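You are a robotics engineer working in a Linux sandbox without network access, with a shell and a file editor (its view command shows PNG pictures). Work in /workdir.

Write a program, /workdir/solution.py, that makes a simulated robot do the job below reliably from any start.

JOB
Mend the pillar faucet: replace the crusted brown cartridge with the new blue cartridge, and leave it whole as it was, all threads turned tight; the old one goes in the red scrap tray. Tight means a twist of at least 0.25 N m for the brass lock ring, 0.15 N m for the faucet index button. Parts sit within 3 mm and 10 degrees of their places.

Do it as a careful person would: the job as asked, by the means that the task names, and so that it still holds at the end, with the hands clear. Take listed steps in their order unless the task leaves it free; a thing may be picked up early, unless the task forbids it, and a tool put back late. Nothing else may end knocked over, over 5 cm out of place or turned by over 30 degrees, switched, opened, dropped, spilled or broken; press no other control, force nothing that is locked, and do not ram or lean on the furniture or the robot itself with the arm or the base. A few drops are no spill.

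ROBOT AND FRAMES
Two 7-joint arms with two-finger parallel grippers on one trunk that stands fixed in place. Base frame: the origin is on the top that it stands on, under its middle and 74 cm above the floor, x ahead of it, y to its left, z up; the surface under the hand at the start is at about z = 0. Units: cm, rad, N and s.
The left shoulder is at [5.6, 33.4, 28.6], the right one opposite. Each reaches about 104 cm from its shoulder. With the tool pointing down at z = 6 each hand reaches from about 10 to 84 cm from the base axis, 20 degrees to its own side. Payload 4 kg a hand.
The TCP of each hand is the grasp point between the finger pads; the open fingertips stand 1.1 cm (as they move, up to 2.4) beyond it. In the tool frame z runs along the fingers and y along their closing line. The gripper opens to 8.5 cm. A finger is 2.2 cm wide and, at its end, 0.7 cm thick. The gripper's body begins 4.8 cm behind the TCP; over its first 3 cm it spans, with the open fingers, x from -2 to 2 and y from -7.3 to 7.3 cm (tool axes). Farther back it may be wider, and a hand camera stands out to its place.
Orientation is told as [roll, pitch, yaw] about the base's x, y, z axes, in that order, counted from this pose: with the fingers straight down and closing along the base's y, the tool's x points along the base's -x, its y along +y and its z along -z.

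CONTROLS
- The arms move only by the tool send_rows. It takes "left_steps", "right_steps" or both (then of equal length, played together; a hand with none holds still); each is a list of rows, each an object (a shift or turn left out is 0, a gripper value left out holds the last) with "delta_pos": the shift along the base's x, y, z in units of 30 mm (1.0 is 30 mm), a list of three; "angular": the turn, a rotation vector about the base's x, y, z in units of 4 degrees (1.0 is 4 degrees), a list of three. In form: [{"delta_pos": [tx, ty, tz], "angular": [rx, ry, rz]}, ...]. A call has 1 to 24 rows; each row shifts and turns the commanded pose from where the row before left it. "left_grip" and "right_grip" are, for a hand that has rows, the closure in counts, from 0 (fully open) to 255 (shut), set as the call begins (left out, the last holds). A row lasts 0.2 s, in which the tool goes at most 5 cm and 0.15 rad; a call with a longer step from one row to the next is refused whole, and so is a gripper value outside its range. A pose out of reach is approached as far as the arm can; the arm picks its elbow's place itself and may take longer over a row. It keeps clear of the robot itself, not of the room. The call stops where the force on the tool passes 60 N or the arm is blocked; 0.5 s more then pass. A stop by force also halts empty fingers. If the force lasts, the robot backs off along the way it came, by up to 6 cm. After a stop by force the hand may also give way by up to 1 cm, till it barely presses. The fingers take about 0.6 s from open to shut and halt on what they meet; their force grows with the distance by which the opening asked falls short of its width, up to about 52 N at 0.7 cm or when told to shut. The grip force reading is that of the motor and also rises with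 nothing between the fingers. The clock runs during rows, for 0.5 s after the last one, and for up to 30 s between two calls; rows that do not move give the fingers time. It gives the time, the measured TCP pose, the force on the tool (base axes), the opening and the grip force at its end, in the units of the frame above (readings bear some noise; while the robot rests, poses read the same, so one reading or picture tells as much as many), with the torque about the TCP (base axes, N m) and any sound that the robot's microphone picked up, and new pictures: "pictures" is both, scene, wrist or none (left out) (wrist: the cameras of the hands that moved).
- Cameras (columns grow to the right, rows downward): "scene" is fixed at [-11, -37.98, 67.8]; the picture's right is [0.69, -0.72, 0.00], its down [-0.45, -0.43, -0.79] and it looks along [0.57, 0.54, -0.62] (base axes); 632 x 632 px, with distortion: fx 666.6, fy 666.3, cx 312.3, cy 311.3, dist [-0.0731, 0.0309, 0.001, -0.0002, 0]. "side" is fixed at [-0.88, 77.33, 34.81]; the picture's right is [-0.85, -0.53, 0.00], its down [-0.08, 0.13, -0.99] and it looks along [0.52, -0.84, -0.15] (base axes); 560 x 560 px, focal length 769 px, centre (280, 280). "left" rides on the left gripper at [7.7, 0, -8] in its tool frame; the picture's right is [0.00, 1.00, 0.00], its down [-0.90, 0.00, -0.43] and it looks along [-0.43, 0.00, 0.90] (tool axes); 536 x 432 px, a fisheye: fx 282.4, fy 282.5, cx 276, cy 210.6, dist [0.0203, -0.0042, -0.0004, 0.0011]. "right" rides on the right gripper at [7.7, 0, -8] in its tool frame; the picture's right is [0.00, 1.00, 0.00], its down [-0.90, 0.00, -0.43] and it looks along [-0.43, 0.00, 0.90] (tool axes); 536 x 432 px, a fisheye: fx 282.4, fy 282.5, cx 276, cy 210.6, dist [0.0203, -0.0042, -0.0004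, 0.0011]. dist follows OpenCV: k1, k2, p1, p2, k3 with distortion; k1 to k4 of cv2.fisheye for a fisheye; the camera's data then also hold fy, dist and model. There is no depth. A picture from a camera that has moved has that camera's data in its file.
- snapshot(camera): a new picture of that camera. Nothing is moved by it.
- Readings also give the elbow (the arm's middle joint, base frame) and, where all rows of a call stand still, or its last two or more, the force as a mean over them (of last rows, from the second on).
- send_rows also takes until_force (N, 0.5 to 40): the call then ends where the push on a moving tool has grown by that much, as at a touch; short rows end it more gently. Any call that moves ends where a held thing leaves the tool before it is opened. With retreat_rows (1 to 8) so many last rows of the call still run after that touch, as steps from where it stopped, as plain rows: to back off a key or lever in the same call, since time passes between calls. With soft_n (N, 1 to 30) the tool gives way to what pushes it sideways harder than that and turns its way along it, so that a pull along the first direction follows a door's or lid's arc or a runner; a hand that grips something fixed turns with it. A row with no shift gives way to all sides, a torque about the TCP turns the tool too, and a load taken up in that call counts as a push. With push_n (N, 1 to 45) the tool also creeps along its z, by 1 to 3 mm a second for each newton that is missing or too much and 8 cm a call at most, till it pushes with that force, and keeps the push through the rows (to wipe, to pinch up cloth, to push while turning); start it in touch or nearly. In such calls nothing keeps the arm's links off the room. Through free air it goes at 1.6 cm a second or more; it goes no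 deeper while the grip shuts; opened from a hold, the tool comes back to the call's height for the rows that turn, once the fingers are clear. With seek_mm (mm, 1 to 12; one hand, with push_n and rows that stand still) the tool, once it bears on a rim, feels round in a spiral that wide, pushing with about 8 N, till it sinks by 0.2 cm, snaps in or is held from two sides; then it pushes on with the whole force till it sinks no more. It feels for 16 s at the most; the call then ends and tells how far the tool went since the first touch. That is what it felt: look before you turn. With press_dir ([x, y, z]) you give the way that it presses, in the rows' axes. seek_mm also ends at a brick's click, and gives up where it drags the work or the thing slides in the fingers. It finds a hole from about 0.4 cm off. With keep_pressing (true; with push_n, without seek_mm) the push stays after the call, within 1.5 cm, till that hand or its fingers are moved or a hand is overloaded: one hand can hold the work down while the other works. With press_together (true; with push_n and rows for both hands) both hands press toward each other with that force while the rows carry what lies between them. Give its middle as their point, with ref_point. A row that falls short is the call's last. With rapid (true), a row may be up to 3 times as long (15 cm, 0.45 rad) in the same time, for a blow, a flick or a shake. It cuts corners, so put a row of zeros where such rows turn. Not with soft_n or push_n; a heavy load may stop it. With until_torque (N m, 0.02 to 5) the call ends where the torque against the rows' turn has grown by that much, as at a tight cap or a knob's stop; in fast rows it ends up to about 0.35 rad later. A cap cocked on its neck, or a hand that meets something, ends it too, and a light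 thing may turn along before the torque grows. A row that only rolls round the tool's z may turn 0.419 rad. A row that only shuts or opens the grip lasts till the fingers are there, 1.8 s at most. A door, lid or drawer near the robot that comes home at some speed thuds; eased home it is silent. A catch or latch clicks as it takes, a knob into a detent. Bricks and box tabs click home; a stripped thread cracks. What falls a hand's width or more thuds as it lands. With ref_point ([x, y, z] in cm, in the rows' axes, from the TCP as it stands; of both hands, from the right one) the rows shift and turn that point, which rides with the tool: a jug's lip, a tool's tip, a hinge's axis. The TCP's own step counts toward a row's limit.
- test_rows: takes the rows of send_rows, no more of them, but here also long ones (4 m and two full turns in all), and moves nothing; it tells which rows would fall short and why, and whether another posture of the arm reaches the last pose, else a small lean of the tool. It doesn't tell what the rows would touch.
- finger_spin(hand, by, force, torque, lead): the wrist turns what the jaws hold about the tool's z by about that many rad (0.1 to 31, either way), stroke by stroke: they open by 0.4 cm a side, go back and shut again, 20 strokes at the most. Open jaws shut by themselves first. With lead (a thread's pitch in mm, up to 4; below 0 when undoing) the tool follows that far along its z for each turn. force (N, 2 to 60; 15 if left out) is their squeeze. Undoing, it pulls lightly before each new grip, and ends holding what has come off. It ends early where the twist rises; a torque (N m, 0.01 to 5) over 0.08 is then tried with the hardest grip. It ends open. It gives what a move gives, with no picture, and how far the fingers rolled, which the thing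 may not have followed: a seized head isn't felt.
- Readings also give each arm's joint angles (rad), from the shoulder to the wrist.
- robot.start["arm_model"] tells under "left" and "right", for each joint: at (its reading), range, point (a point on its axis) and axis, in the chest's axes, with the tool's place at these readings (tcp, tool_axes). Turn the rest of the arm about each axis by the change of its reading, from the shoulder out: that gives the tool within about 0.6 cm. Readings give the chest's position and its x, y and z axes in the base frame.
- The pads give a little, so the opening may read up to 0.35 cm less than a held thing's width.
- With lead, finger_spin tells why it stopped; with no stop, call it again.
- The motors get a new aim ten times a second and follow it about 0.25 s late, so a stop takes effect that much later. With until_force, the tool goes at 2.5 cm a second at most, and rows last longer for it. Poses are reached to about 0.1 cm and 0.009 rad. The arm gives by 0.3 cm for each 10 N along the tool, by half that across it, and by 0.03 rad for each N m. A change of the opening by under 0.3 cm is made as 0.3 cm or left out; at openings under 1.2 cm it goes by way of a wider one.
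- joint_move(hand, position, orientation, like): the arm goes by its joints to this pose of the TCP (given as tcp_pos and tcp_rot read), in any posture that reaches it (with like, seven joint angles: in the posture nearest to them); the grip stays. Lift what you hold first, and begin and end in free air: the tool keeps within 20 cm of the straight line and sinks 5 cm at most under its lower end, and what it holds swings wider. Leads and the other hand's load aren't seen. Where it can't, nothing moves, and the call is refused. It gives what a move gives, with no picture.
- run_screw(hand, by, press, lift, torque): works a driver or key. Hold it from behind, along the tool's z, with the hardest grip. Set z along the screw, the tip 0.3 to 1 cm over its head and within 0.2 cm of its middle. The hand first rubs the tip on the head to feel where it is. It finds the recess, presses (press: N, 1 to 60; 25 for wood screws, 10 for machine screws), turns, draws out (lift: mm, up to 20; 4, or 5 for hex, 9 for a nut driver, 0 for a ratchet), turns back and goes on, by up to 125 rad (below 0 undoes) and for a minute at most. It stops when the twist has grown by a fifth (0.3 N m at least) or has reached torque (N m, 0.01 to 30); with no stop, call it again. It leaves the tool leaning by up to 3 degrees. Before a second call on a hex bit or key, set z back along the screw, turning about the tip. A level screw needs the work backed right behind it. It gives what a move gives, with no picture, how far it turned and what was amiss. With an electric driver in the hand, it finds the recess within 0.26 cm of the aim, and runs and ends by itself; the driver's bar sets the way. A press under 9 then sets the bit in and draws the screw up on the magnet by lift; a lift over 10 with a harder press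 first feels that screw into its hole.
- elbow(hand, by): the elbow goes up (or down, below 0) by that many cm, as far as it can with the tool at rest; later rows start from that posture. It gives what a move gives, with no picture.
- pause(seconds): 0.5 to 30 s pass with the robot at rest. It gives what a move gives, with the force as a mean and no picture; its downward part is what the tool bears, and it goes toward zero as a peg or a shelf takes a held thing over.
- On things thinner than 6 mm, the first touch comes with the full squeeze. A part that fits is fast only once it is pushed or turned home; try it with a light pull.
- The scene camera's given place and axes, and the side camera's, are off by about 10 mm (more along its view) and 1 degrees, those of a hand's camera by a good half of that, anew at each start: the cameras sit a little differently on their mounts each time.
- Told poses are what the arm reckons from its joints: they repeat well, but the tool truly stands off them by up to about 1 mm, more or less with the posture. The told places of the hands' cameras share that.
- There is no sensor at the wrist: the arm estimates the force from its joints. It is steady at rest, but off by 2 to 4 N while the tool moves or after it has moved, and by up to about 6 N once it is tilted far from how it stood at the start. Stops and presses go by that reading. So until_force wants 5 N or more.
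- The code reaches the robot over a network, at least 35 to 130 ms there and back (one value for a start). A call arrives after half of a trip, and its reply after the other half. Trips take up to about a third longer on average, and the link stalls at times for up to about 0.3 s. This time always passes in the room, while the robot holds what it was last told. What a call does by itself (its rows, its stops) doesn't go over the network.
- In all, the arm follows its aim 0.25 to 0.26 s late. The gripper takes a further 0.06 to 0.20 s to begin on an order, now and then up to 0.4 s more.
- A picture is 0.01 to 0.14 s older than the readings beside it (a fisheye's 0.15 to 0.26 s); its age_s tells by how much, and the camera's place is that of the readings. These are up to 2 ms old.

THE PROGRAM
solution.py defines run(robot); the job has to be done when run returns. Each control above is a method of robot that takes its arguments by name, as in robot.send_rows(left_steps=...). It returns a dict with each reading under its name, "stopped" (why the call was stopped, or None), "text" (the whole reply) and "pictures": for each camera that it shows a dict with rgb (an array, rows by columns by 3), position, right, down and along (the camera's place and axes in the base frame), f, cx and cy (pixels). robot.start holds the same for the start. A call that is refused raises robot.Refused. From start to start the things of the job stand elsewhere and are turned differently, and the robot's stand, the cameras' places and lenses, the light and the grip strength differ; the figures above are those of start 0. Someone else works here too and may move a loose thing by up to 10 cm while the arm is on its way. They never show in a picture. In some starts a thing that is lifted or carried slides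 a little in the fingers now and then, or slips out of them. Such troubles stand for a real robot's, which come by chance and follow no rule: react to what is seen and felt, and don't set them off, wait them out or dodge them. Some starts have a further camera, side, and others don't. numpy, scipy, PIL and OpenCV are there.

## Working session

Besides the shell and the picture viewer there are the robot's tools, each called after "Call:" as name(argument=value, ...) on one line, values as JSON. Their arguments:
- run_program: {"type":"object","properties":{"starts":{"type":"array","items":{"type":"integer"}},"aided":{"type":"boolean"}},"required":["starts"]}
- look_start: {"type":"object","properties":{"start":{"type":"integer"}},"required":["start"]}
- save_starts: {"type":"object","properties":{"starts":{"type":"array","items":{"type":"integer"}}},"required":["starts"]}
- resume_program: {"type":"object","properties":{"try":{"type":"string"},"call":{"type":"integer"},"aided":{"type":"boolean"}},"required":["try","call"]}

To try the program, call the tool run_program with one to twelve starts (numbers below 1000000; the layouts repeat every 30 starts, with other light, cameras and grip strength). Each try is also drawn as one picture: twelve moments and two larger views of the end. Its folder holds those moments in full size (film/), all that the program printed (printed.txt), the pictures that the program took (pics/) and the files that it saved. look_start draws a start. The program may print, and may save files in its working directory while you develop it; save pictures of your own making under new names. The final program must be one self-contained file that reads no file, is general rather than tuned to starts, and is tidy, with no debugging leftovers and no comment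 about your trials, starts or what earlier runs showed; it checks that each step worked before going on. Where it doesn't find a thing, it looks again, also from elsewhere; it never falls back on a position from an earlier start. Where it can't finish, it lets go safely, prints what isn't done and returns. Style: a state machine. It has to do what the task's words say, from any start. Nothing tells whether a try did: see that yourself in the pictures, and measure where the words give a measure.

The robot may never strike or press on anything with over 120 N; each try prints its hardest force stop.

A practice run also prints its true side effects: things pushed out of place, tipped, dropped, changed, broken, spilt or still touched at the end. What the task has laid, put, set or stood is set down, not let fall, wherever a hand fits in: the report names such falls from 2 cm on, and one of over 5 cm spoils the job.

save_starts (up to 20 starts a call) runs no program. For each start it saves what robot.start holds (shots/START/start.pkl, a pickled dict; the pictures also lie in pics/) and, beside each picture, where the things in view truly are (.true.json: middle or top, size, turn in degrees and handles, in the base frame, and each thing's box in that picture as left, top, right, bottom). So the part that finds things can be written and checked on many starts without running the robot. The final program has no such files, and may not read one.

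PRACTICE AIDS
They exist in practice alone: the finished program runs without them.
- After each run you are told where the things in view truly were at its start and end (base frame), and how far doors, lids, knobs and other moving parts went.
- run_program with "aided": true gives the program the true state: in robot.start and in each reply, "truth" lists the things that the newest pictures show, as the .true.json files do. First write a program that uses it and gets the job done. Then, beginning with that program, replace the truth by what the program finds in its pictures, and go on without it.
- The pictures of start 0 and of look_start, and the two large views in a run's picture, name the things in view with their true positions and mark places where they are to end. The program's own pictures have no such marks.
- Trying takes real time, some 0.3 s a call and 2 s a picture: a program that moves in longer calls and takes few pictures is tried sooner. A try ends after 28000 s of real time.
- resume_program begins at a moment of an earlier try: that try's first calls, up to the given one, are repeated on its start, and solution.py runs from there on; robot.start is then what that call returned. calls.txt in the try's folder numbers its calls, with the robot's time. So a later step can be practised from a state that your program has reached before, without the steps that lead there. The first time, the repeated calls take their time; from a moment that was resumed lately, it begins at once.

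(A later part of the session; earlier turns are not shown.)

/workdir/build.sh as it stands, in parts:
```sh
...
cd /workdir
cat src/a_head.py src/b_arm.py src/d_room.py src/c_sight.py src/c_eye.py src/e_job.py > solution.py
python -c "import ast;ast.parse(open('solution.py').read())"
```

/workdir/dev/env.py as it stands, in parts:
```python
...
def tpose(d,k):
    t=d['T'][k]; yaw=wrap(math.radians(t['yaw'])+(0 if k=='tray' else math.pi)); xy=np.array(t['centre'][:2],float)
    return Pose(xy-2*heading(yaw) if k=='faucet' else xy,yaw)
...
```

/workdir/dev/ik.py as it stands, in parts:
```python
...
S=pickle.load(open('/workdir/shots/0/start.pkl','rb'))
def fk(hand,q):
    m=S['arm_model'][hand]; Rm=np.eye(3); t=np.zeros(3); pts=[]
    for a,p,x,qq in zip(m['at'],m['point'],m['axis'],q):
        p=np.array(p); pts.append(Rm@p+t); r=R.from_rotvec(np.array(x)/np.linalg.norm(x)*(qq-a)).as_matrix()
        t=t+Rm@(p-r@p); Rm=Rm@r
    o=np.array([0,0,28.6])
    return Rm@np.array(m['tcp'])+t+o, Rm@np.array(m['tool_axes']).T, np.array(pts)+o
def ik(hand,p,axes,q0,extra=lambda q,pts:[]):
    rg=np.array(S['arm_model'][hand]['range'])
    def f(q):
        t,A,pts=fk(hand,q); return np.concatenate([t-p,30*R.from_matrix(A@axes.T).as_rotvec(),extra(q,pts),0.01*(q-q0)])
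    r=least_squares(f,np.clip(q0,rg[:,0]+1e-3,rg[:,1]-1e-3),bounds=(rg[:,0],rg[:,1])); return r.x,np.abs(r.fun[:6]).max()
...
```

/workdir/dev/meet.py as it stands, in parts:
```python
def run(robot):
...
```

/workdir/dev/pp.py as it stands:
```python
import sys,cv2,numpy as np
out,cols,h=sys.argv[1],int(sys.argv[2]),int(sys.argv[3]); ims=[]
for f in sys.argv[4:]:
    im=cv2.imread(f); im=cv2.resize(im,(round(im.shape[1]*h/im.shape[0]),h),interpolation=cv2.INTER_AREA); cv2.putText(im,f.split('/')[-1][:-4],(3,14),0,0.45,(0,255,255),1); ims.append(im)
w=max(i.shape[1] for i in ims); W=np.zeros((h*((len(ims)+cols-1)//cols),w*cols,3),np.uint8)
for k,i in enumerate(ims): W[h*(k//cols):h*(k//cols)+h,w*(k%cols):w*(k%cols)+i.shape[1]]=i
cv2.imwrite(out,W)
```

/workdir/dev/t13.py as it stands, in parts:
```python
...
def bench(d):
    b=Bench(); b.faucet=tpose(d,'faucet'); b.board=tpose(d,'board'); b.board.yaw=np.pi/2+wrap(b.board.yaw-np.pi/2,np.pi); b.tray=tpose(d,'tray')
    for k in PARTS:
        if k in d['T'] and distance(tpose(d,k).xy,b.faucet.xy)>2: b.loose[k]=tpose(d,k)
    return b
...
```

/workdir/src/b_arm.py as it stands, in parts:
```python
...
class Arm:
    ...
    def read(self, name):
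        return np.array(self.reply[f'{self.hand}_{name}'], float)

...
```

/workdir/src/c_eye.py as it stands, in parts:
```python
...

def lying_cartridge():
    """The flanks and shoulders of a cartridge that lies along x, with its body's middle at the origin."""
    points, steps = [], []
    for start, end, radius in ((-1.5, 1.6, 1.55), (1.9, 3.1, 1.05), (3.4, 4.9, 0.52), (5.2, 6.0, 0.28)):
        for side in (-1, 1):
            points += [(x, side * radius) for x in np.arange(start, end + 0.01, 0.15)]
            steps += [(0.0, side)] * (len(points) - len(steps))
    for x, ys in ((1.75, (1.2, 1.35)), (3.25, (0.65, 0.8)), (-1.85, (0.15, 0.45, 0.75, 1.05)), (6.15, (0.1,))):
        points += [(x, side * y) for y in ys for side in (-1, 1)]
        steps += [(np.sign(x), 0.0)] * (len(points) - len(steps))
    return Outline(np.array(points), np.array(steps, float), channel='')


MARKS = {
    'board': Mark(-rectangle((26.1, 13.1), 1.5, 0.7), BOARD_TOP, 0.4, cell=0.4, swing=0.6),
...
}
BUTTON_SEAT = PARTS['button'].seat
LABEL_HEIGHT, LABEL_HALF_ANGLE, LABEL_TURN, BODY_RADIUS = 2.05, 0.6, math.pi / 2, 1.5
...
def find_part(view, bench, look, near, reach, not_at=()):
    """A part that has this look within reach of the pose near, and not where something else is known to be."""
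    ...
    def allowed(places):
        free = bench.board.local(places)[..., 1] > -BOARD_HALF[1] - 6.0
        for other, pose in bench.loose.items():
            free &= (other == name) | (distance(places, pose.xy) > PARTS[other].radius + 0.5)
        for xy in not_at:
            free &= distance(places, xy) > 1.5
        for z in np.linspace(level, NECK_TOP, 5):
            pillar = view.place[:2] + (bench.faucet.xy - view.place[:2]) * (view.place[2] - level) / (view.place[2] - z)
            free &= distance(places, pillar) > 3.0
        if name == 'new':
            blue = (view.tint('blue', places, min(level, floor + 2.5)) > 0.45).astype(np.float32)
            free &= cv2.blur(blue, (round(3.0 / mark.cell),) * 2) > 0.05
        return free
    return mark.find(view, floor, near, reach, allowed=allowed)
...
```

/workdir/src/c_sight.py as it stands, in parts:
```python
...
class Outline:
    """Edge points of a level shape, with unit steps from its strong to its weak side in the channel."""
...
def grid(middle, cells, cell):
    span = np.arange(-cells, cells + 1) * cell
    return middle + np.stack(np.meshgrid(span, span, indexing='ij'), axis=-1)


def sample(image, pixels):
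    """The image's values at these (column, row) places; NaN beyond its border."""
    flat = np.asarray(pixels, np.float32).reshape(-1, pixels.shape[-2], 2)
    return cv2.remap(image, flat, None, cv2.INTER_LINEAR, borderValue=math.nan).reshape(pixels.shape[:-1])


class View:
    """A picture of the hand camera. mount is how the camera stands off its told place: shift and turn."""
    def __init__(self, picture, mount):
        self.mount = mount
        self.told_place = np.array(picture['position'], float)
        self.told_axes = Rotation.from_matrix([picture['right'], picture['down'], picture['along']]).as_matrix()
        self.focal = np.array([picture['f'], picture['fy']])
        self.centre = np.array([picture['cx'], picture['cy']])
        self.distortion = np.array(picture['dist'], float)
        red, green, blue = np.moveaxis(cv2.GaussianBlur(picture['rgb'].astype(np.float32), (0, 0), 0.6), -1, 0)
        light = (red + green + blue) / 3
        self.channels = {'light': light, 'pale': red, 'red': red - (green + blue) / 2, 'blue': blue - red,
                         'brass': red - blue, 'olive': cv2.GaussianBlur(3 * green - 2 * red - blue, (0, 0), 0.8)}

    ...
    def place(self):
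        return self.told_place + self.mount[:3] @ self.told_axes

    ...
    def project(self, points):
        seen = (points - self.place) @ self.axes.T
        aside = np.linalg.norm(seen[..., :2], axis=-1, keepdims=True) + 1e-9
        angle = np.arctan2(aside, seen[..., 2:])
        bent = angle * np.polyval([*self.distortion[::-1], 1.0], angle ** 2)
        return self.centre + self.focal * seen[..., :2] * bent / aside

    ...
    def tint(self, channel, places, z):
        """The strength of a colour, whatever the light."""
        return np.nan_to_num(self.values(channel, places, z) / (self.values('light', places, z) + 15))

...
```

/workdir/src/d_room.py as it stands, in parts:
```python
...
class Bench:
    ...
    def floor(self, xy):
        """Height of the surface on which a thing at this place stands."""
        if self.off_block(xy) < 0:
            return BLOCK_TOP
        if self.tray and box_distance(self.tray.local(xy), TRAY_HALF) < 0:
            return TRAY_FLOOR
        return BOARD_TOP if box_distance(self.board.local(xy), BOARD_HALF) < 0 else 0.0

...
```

```bash
cd /workdir && cat > dev/t15.py <<'EOF'
from t13 import *
for r in sorted(glob.glob('runs/024_*')):
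    ds=run(r,'*_fell_old'); es=run(r,'*_end'); b=bench(es[0]); t=tpose(ds[0],'old'); o=r[-2:]
    if ds[0]['T']['old']['tilt']<10: continue
    v=View(ds[0],ds[0]['mount']); p=find_part(v,b,'fallen old',t,3.0); z=b.floor(t.xy)+2.2
    for d in ds[:1]+es[:2]:
        v=View(d,d['mount']); rgb=[np.ascontiguousarray(cv2.GaussianBlur(d['rgb'].astype(np.float32),(0,0),1.0)[:,:,i]) for i in range(3)]
        def col(xy,z): return np.array([np.nanmean(sample(c,v.project(np.dstack([grid(xy,2,0.2),np.full((5,5),z)])))) for c in rgb])
        f=lambda c:f"L{c.mean():3.0f} y{(c[1]-c[2])/(c.mean()+15):.2f} r{(c[0]-c[1])/(c.mean()+15):.2f}"
        o+=' | '+f(col(p.place((2.5,0)),z))
    o+=' || wood '+f(col(b.board.place((0,16)),0))+' body '+f(col(p.place((0.8,0)),z))
    print(o)
EOF
python dev/t15.py 2>&1 | grep -v Warn
```

```text
  def col(xy,z): return np.array([np.nanmean(sample(c,v.project(np.dstack([grid(xy,2,0.2),np.full((5,5),z)])))) for c in rgb])
22 | L 82 y0.35 r0.08 | L 71 y0.26 r0.09 | L 66 y0.30 r0.08 || wood Lnan ynan rnan body L 73 y0.14 r0.10
23 | L116 y0.35 r0.09 | Lnan ynan rnan | L119 y0.32 r0.08 || wood Lnan ynan rnan body L104 y0.13 r0.11
35 | L 79 y0.40 r0.20 | L 97 y0.39 r0.20 | L 96 y0.38 r0.19 || wood Lnan ynan rnan body L137 y0.17 r0.15
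44 | L 50 y0.39 r0.18 | L 50 y0.32 r0.17 | L 52 y0.35 r0.17 || wood L108 y0.24 r0.18 body L 53 y0.20 r0.18
50 | L100 y0.39 r0.16 | L 95 y0.37 r0.16 | L102 y0.38 r0.17 || wood Lnan ynan rnan body L105 y0.18 r0.13
59 | L 65 y0.40 r0.20 | L 58 y0.39 r0.21 | L 61 y0.39 r0.19 || wood Lnan ynan rnan body L 71 y0.19 r0.19
```

```bash
cd /workdir && python - <<'EOF'
s=open('src/c_eye.py').read()
old=s[s.index("def lying_cartridge("):s.index("MARKS = {")]
new='''def lying_cartridge():
    """The flanks and shoulders of a cartridge that lies along x, with its collar at the origin."""
    flanks = [(x, radius) for start, end, radius in ((-4.0, -0.9, 1.55), (-0.6, 0.6, 1.05), (0.9, 2.4, 0.52), (2.7, 3.5, 0.28))
              for x in np.arange(start, end + 0.01, 0.15)]
    shoulders = [(x, y) for x, ys in ((-4.35, (0.15, 0.45, 0.75, 1.05)), (-0.75, (1.2, 1.35)), (0.75, (0.65, 0.8))) for y in ys]
    points, steps = np.array(flanks + shoulders), np.array([(0.0, 1.0)] * len(flanks) + [(1.0, 0.0)] * len(shoulders))
    return Outline(points, steps, channel='') + Outline(points * (1, -1), steps)


'''
s=s.replace(old,new)
s=s.replace("""        if name == 'new':
            blue = (view.tint('blue', places, min(level, floor + 2.5)) > 0.45).astype(np.float32)
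            free &= cv2.blur(blue, (round(3.0 / mark.cell),) * 2) > 0.05
""","""        if name in COLOURS:
            channel, least, size = COLOURS[name]
            coloured = view.tint(channel, places, min(level, floor + 2.5) if name == 'new' else level) > least
            free &= cv2.blur(coloured.astype(np.float32), (round(size / mark.cell),) * 2) > 0.05
""")
s=s.replace("BUTTON_SEAT = ","COLOURS = {'new': ('blue', 0.45, 3.0), 'old': ('olive', 0.12, 0.3)}\nBUTTON_SEAT = ")
open('src/c_eye.py','w').write(s)
s=open('src/c_sight.py').read()
s=s.replace("3 * green - 2 * red - blue","2 * green - red - blue")
open('src/c_sight.py','w').write(s)
EOF
sed -i 's/find_part(View(d,d\[.mount.\]),b,look,t,3.0)/find_part(View(d,d["mount"]),b,look,t,4.0)/' dev/t13.py; (python dev/t13.py old > /tmp/o1 2>&1 &  python dev/t13.py new > /tmp/o2 2>&1; wait; cat /tmp/o1 /tmp/o2 | grep -v -i warn)
```

```text
22 old  79 fl1.2 | fal 0.75 0.65 d0.15 e0.5 | old 0.58 0.60 d0.72 e0.1 | wide 0.69+ 0.70+ 0.44- 0.44-
23 old  90 fl0.0 | fal 0.60 0.65 d0.00 e0.3 | old 0.39 0.37 d0.61 e0.8 | wide 0.57- 0.45+ 0.29- 0.46-
35 old  90 fl0.8 | fal 0.77 0.77 d0.00 e0.4 | old 0.42 0.37 d0.64 e0.8 | wide 0.76+ 0.73+ 0.72+ 0.63+
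44 old  79 fl1.2 | fal 0.62 0.54 d0.47 e0.5 | old 0.61 0.60 d0.84 e0.4 | wide 0.43- 0.63+ 0.33- 0.39-
46 old   0 fl2.8 | fal 0.54 0.45 d1.81 e1.2 | old 0.70 0.66 d0.16 e0.1 | wide 0.56+ 0.60+ 0.61+ 0.65+
50 old  79 fl1.2 | fal 0.77 0.72 d0.30 e0.6 | old 0.57 0.60 d0.69 e0.2 | wide 0.68+ 0.69+ 0.57+ 0.66+
57 old   0 fl1.2 | fal 0.47 0.47 d0.42 e1.4 | old 0.75 0.77 d0.07 e0.1 | wide 0.39+ 0.66+ 0.36+ 0.43+
59 old  83 fl1.2 | fal 0.70 0.73 d0.15 e0.5 | old 0.58 0.58 d0.89 e0.9 | wide 0.60+ 0.71+ 0.57+ 0.58+
22 new  90 fl0.8 | fal 0.78 0.80 d0.21 e0.3 | new 0.76 0.66 d0.72 e0.8 | wide 0.69+ 0.33- 0.65+ 0.67+
23 new   0 fl0.8 | fal 0.46 0.44 d0.34 e2.4 | new 0.92 0.91 d0.08 e0.1 | wide 0.79+ -0.00- 0.89+ 0.71+
35 new  90 fl0.8 | fal 0.82 0.79 d0.21 e0.5 | new 0.73 0.68 d0.71 e0.8 | wide 0.78+ 0.00- 0.81+ 0.66+
44 new  90 fl0.8 | fal 0.81 0.80 d0.15 e0.3 | new 0.74 0.72 d0.73 e0.8 | wide 0.70+ 0.58+ 0.75+ 0.69+
46 new  90 fl0.8 | fal 0.85 0.85 d0.21 e0.4 | new 0.70 0.69 d0.77 e0.9 | wide 0.72+ 0.58- 0.75+ 0.68+
50 new   0 fl2.8 | fal 0.37 0.41 d4.87 e2.8 | new 0.92 0.92 d0.04 e0.1 | wide 0.90+ 0.32+ 0.84+ 0.84+
57 new  90 fl0.8 | fal 0.84 0.80 d0.15 e0.4 | new 0.75 0.71 d0.98 e1.0 | wide 0.71+ -0.00- 0.79+ 0.71+
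59 new  90 fl0.8 | fal 0.80 0.77 d0.00 e0.5 | new 0.70 0.64 d0.88 e0.8 | wide 0.82+ 0.48- 0.78+ 0.69+
```

```bash
cd /workdir && ls shots/*/pics/*side.png | wc -l; python dev/pp.py v/a.png 6 260 $(ls shots/*/pics/*side.png | head -12)
```

```text
30
```

View /workdir/v/a.png

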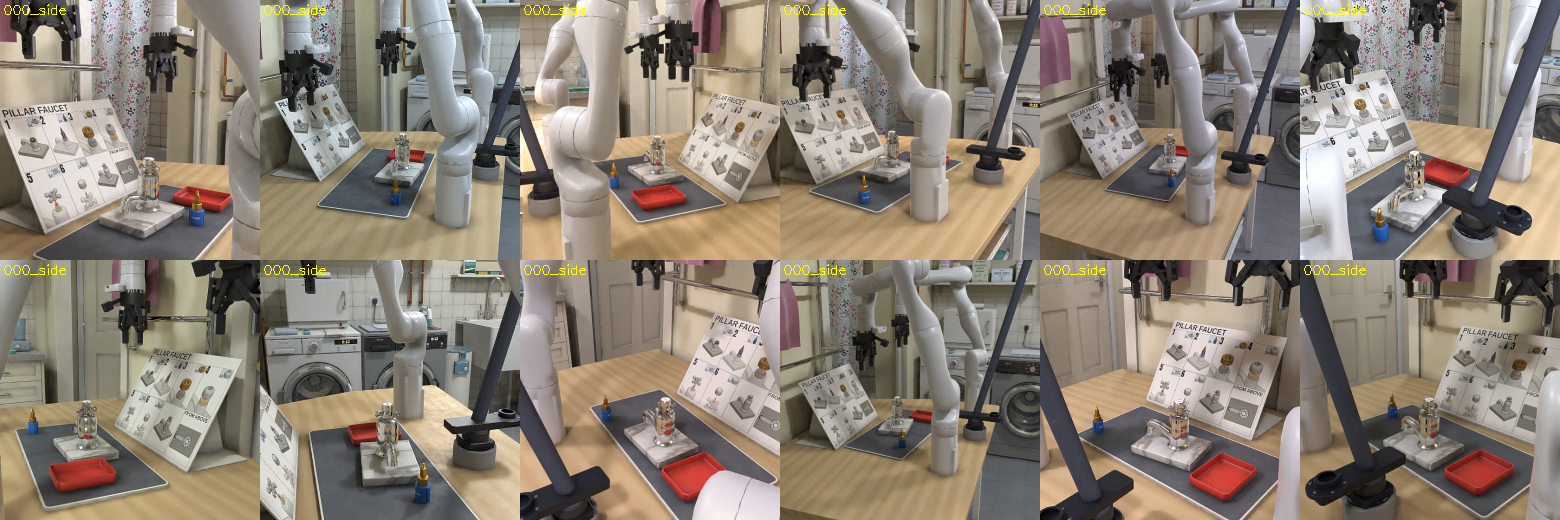

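```bash
cd /workdir && cat > dev/t16.py <<'EOF'
from ik import *
print(np.round(S['arm_model']['right']['range'],2).tolist()); print(np.round(S['arm_model']['left']['range'],2).tolist())
def ax(yaw,lean): return (R.from_rotvec(lean)*R.from_euler('z',yaw)).as_matrix()@np.diag([-1.,1,-1])
up=lambda q,p:[0.02*(p[3][2]-90)]
for P in ((40,8,38),(38,2,34),(38,-2,34),(40,0,34)):
    P=np.array(P,float); print(P)
    for h,d,yaw,lean,q0 in (('right',0,-np.pi,[np.pi/2,0,0],[.5,.6,.5,2,-1,1.5,-.5]),('right',-10,-np.pi,[np.pi/2,0,0],[.5,.6,.5,2,-1,1.5,-.5]),('right',0,-np.pi/2,[0,0,0],[.6,.6,-.5,.9,.3,1.7,.5]),('left',3,1.5*np.pi,[-np.pi/2,0,0],[-.885,.62,-.56,2.03,-1.06,1.55,-.63]),('left',12,1.5*np.pi,[-np.pi/2,0,0],[-.885,.62,-.56,2.03,-1.06,1.55,-.63]),('left',25,1.5*np.pi,[0,0,0],[0,.3,-.3,1.5,0,1.3,-1.7])):
        q,e=ik(h,P+[0,d,0],ax(yaw,lean),np.array(q0),up); print('  ',h,d,np.round(q,2),round(e,2),np.round(fk(h,q)[2][3]))
EOF
python dev/t16.py
```

```text
[[-3.05, 3.05], [-2.2, 2.2], [-3.05, 3.05], [0.03, 2.53], [-3.05, 3.05], [-2.04, 2.04], [-3.05, 3.05]]
[[-3.05, 3.05], [-2.2, 2.2], [-3.05, 3.05], [0.03, 2.53], [-3.05, 3.05], [-2.04, 2.04], [-3.05, 3.05]]
[40.  8. 38.]
   right 0 [ 0.32  0.5   0.04  2.14 -1.83  1.45  1.08] 0.01 [ 25. -27.  66.]
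   right -10 [ 0.03  0.48  0.04  2.18 -1.57  1.59  1.09] 0.0 [ 25. -33.  66.]
   right 0 [ 0.9   0.55  0.06  0.87 -0.03  1.72  0.71] 0.01 [ 20. -16.  64.]
   left 3 [-0.23  0.5   0.04  2.15 -1.35  1.71 -0.48] 0.01 [25. 38. 66.]
   left 12 [-0.46  0.54  0.04  2.04 -1.15  1.84 -0.5 ] 0.01 [25. 43. 65.]
   left 25 [ 0.18  0.06  0.2   1.57 -0.01  1.52 -1.55] 0.0 [ 9. 33. 71.]
[38.  2. 34.]
   right 0 [ 0.15  0.57  0.04  2.27 -1.69  1.55  1.26] 0.01 [ 29. -30.  64.]
   right -10 [-0.16  0.57  0.04  2.26 -1.4   1.65  1.27] 0.01 [ 28. -37.  64.]
   right 0 [ 0.86  0.39  0.06  1.26 -0.02  1.49  0.76] 0.0 [ 17. -21.  67.]
   left 3 [-0.07  0.57  0.03  2.27 -1.48  1.62 -0.3 ] 0.01 [29. 35. 64.]
   left 12 [-0.34  0.59  0.03  2.2  -1.23  1.71 -0.32] 0.01 [28. 41. 64.]
   left 25 [ 0.38  0.03  0.21  1.72 -0.01  1.39 -1.74] 0.0 [ 8. 33. 71.]
[38. -2. 34.]
   right 0 [ 0.03  0.57  0.04  2.27 -1.57  1.59  1.27] 0.01 [ 29. -33.  64.]
   right -10 [-0.28  0.58  0.04  2.23 -1.28  1.69  1.26] 0.01 [ 28. -40.  64.]
   right 0 [ 0.81  0.32  0.06  1.36 -0.02  1.46  0.82] 0.0 [ 16. -24.  69.]
   left 3 [ 0.06  0.57  0.03  2.27 -1.6   1.58 -0.3 ] 0.01 [29. 32. 64.]
   left 12 [-0.22  0.58  0.03  2.24 -1.34  1.67 -0.31] 0.01 [28. 39. 64.]
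   left 25 [ 0.46  0.06  0.17  1.69 -0.01  1.39 -1.86] 0.0 [ 9. 32. 71.]
[40.  0. 34.]
   right 0 [ 0.08  0.59  0.04  2.21 -1.63  1.57  1.22] 0.01 [ 29. -32.  64.]
   right -10 [-0.21  0.6   0.04  2.18 -1.36  1.67  1.22] 0.01 [ 29. -38.  63.]
   right 0 [ 0.8   0.39  0.06  1.26 -0.02  1.49  0.82] 0.0 [ 18. -22.  68.]
   left 3 [-0.01  0.59  0.03  2.21 -1.55  1.6  -0.34] 0.01 [29. 34. 64.]
   left 12 [-0.26  0.6   0.03  2.16 -1.31  1.69 -0.36] 0.01 [29. 40. 63.]
   left 25 [ 0.35  0.09  0.13  1.66 -0.01  1.39 -1.78] 0.0 [10. 32. 70.]
```

```bash
cd /workdir && cat dev/stats.py; python dev/stats.py runs/021_* runs/023_* runs/024_* 2>&1 | cut -c1-110
```

```text
import sys,re,glob
for r in sorted(sys.argv[1:],key=lambda r:(r.split('_')[0],int(r.split('start')[1]))):
    L=open(r+'/my_log.txt').read().split('\n'); st=''; pull={}; tw={}; pr={}; rs={}; gf=0; push={}
    for l in L:
        if l.startswith('=='): st=l[3:]
        g=re.search(r'F=\[\S+ \S+ (\S+)\].* gf=(\S+)',l)
        if g:
            f=float(g[1]); gf=max(gf,float(g[2]))
            if st.startswith('take_off'): pull[st[9:]]=max(pull.get(st[9:],0),-f)
            if st.startswith(('fasten','place')): k=st.split('_')[1]; push[k]=max(push.get(k,0),f)
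        g=re.match(r'\s+(twist|proud|rests) (\w+) (\S+)',l)
        if g: {'twist':tw,'proud':pr,'rests':rs}[g[1]][g[2]]=float(g[3])
    f=lambda d,ks,n=2:' '.join(f'{d[k]:.{n}f}' if k in d else '-' for k in ks.split())
    print(r[5:].replace('_start','/').ljust(10),f'g{gf:.0f} pull',f(pull,'handle shroud old',0),'| push',f(push,'shroud',0),'| rest',f(rs,'new ring shroud handle button'),'| proud',f(pr,'new ring shroud handle button'),'| tw',f(tw,'ring button'),'|',sum('snap' in l for l in L),'crack'*any('crack' in l for l in L),'thud'*any('thud' in l for l in L))
021/3      g44 pull 2 14 12 | push 33 | rest 0.03 -0.01 0.06 0.01 0.09 | proud 0.14 -0.09 -0.01 0.06 0.04 | tw
021/8      g41 pull 1 12 13 | push 32 | rest 0.03 0.04 -0.02 -0.03 0.06 | proud 0.17 -0.07 0.04 0.08 0.08 | tw
021/11     g52 pull 2 14 14 | push - | rest - - - - - | proud - - - - - | tw - - | 0  
021/22     g41 pull 2 16 11 | push 32 | rest -0.25 0.05 0.01 0.05 0.01 | proud 0.14 -0.06 0.02 0.09 0.09 | tw 
023/4      g41 pull 2 7 8 | push - | rest 0.16 - - - - | proud 0.24 - - - - | tw - - | 0  
023/11     g52 pull 2 15 14 | push 33 | rest 0.05 0.01 -0.08 -0.01 0.07 | proud 0.15 -0.03 0.06 0.10 0.10 | tw
023/15     g51 pull 2 8 14 | push 28 | rest 0.13 0.05 -0.04 0.01 0.02 | proud 0.18 -0.02 0.08 0.13 0.12 | tw 0
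023/20     g43 pull 1 16 8 | push 22 | rest 0.02 0.07 -0.09 -0.01 0.09 | proud 0.14 -0.04 0.05 0.09 0.10 | tw 
023/23     g41 pull 0 14 7 | push 34 | rest 0.32 -0.01 -0.02 0.03 0.04 | proud 0.19 -0.03 0.06 0.11 0.12 | tw 
023/37     g41 pull 1 16 14 | push 36 | rest 0.16 0.01 0.01 0.04 0.00 | proud 0.23 0.00 0.08 0.13 0.13 | tw 0.
023/38     g40 pull 2 19 7 | push 28 | rest 0.07 0.00 -0.03 0.05 0.02 | proud 0.20 -0.03 0.06 0.13 0.10 | tw 0
023/40     g50 pull 3 13 14 | push 31 | rest 0.09 -0.05 -0.05 0.03 0.05 | proud 0.17 -0.02 0.07 0.12 0.09 | tw
023/48     g50 pull 1 11 10 | push 28 | rest 0.09 0.02 0.00 0.10 0.05 | proud 0.17 -0.06 0.02 0.09 0.10 | tw 0
023/49     g47 pull 1 12 13 | push 31 | rest 0.08 0.00 -0.03 0.02 0.00 | proud 0.12 -0.06 0.04 0.08 0.10 | tw 
023/56     g51 pull 1 13 12 | push 29 | rest 0.39 -0.01 0.00 0.35 0.08 | proud 0.16 -0.02 0.04 0.12 0.09 | tw 
023/59     g40 pull 2 14 9 | push - | rest - - - - - | proud - - - - - | tw - - | 0  
024/22     g40 pull 2 17 12 | push - | rest - - - - - | proud - - - - - | tw - - | 0  thud
024/23     g40 pull 1 13 6 | push - | rest - - - - - | proud - - - - - | tw - - | 0  thud
024/35     g48 pull 3 10 18 | push - | rest - - - - - | proud - - - - - | tw - - | 0  thud
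024/44     g42 pull 1 14 8 | push - | rest - - - - - | proud - - - - - | tw - - | 0  thud
024/46     g39 pull 4 16 13 | push - | rest - - - - - | proud - - - - - | tw - - | 0  thud
024/50     g44 pull 4 8 17 | push - | rest - - - - - | proud - - - - - | tw - - | 0  thud
024/57     g41 pull 1 15 12 | push - | rest - - - - - | proud - - - - - | tw - - | 0  thud
024/59     g40 pull 2 17 11 | push - | rest - - - - - | proud - - - - - | tw - - | 0  thud
```

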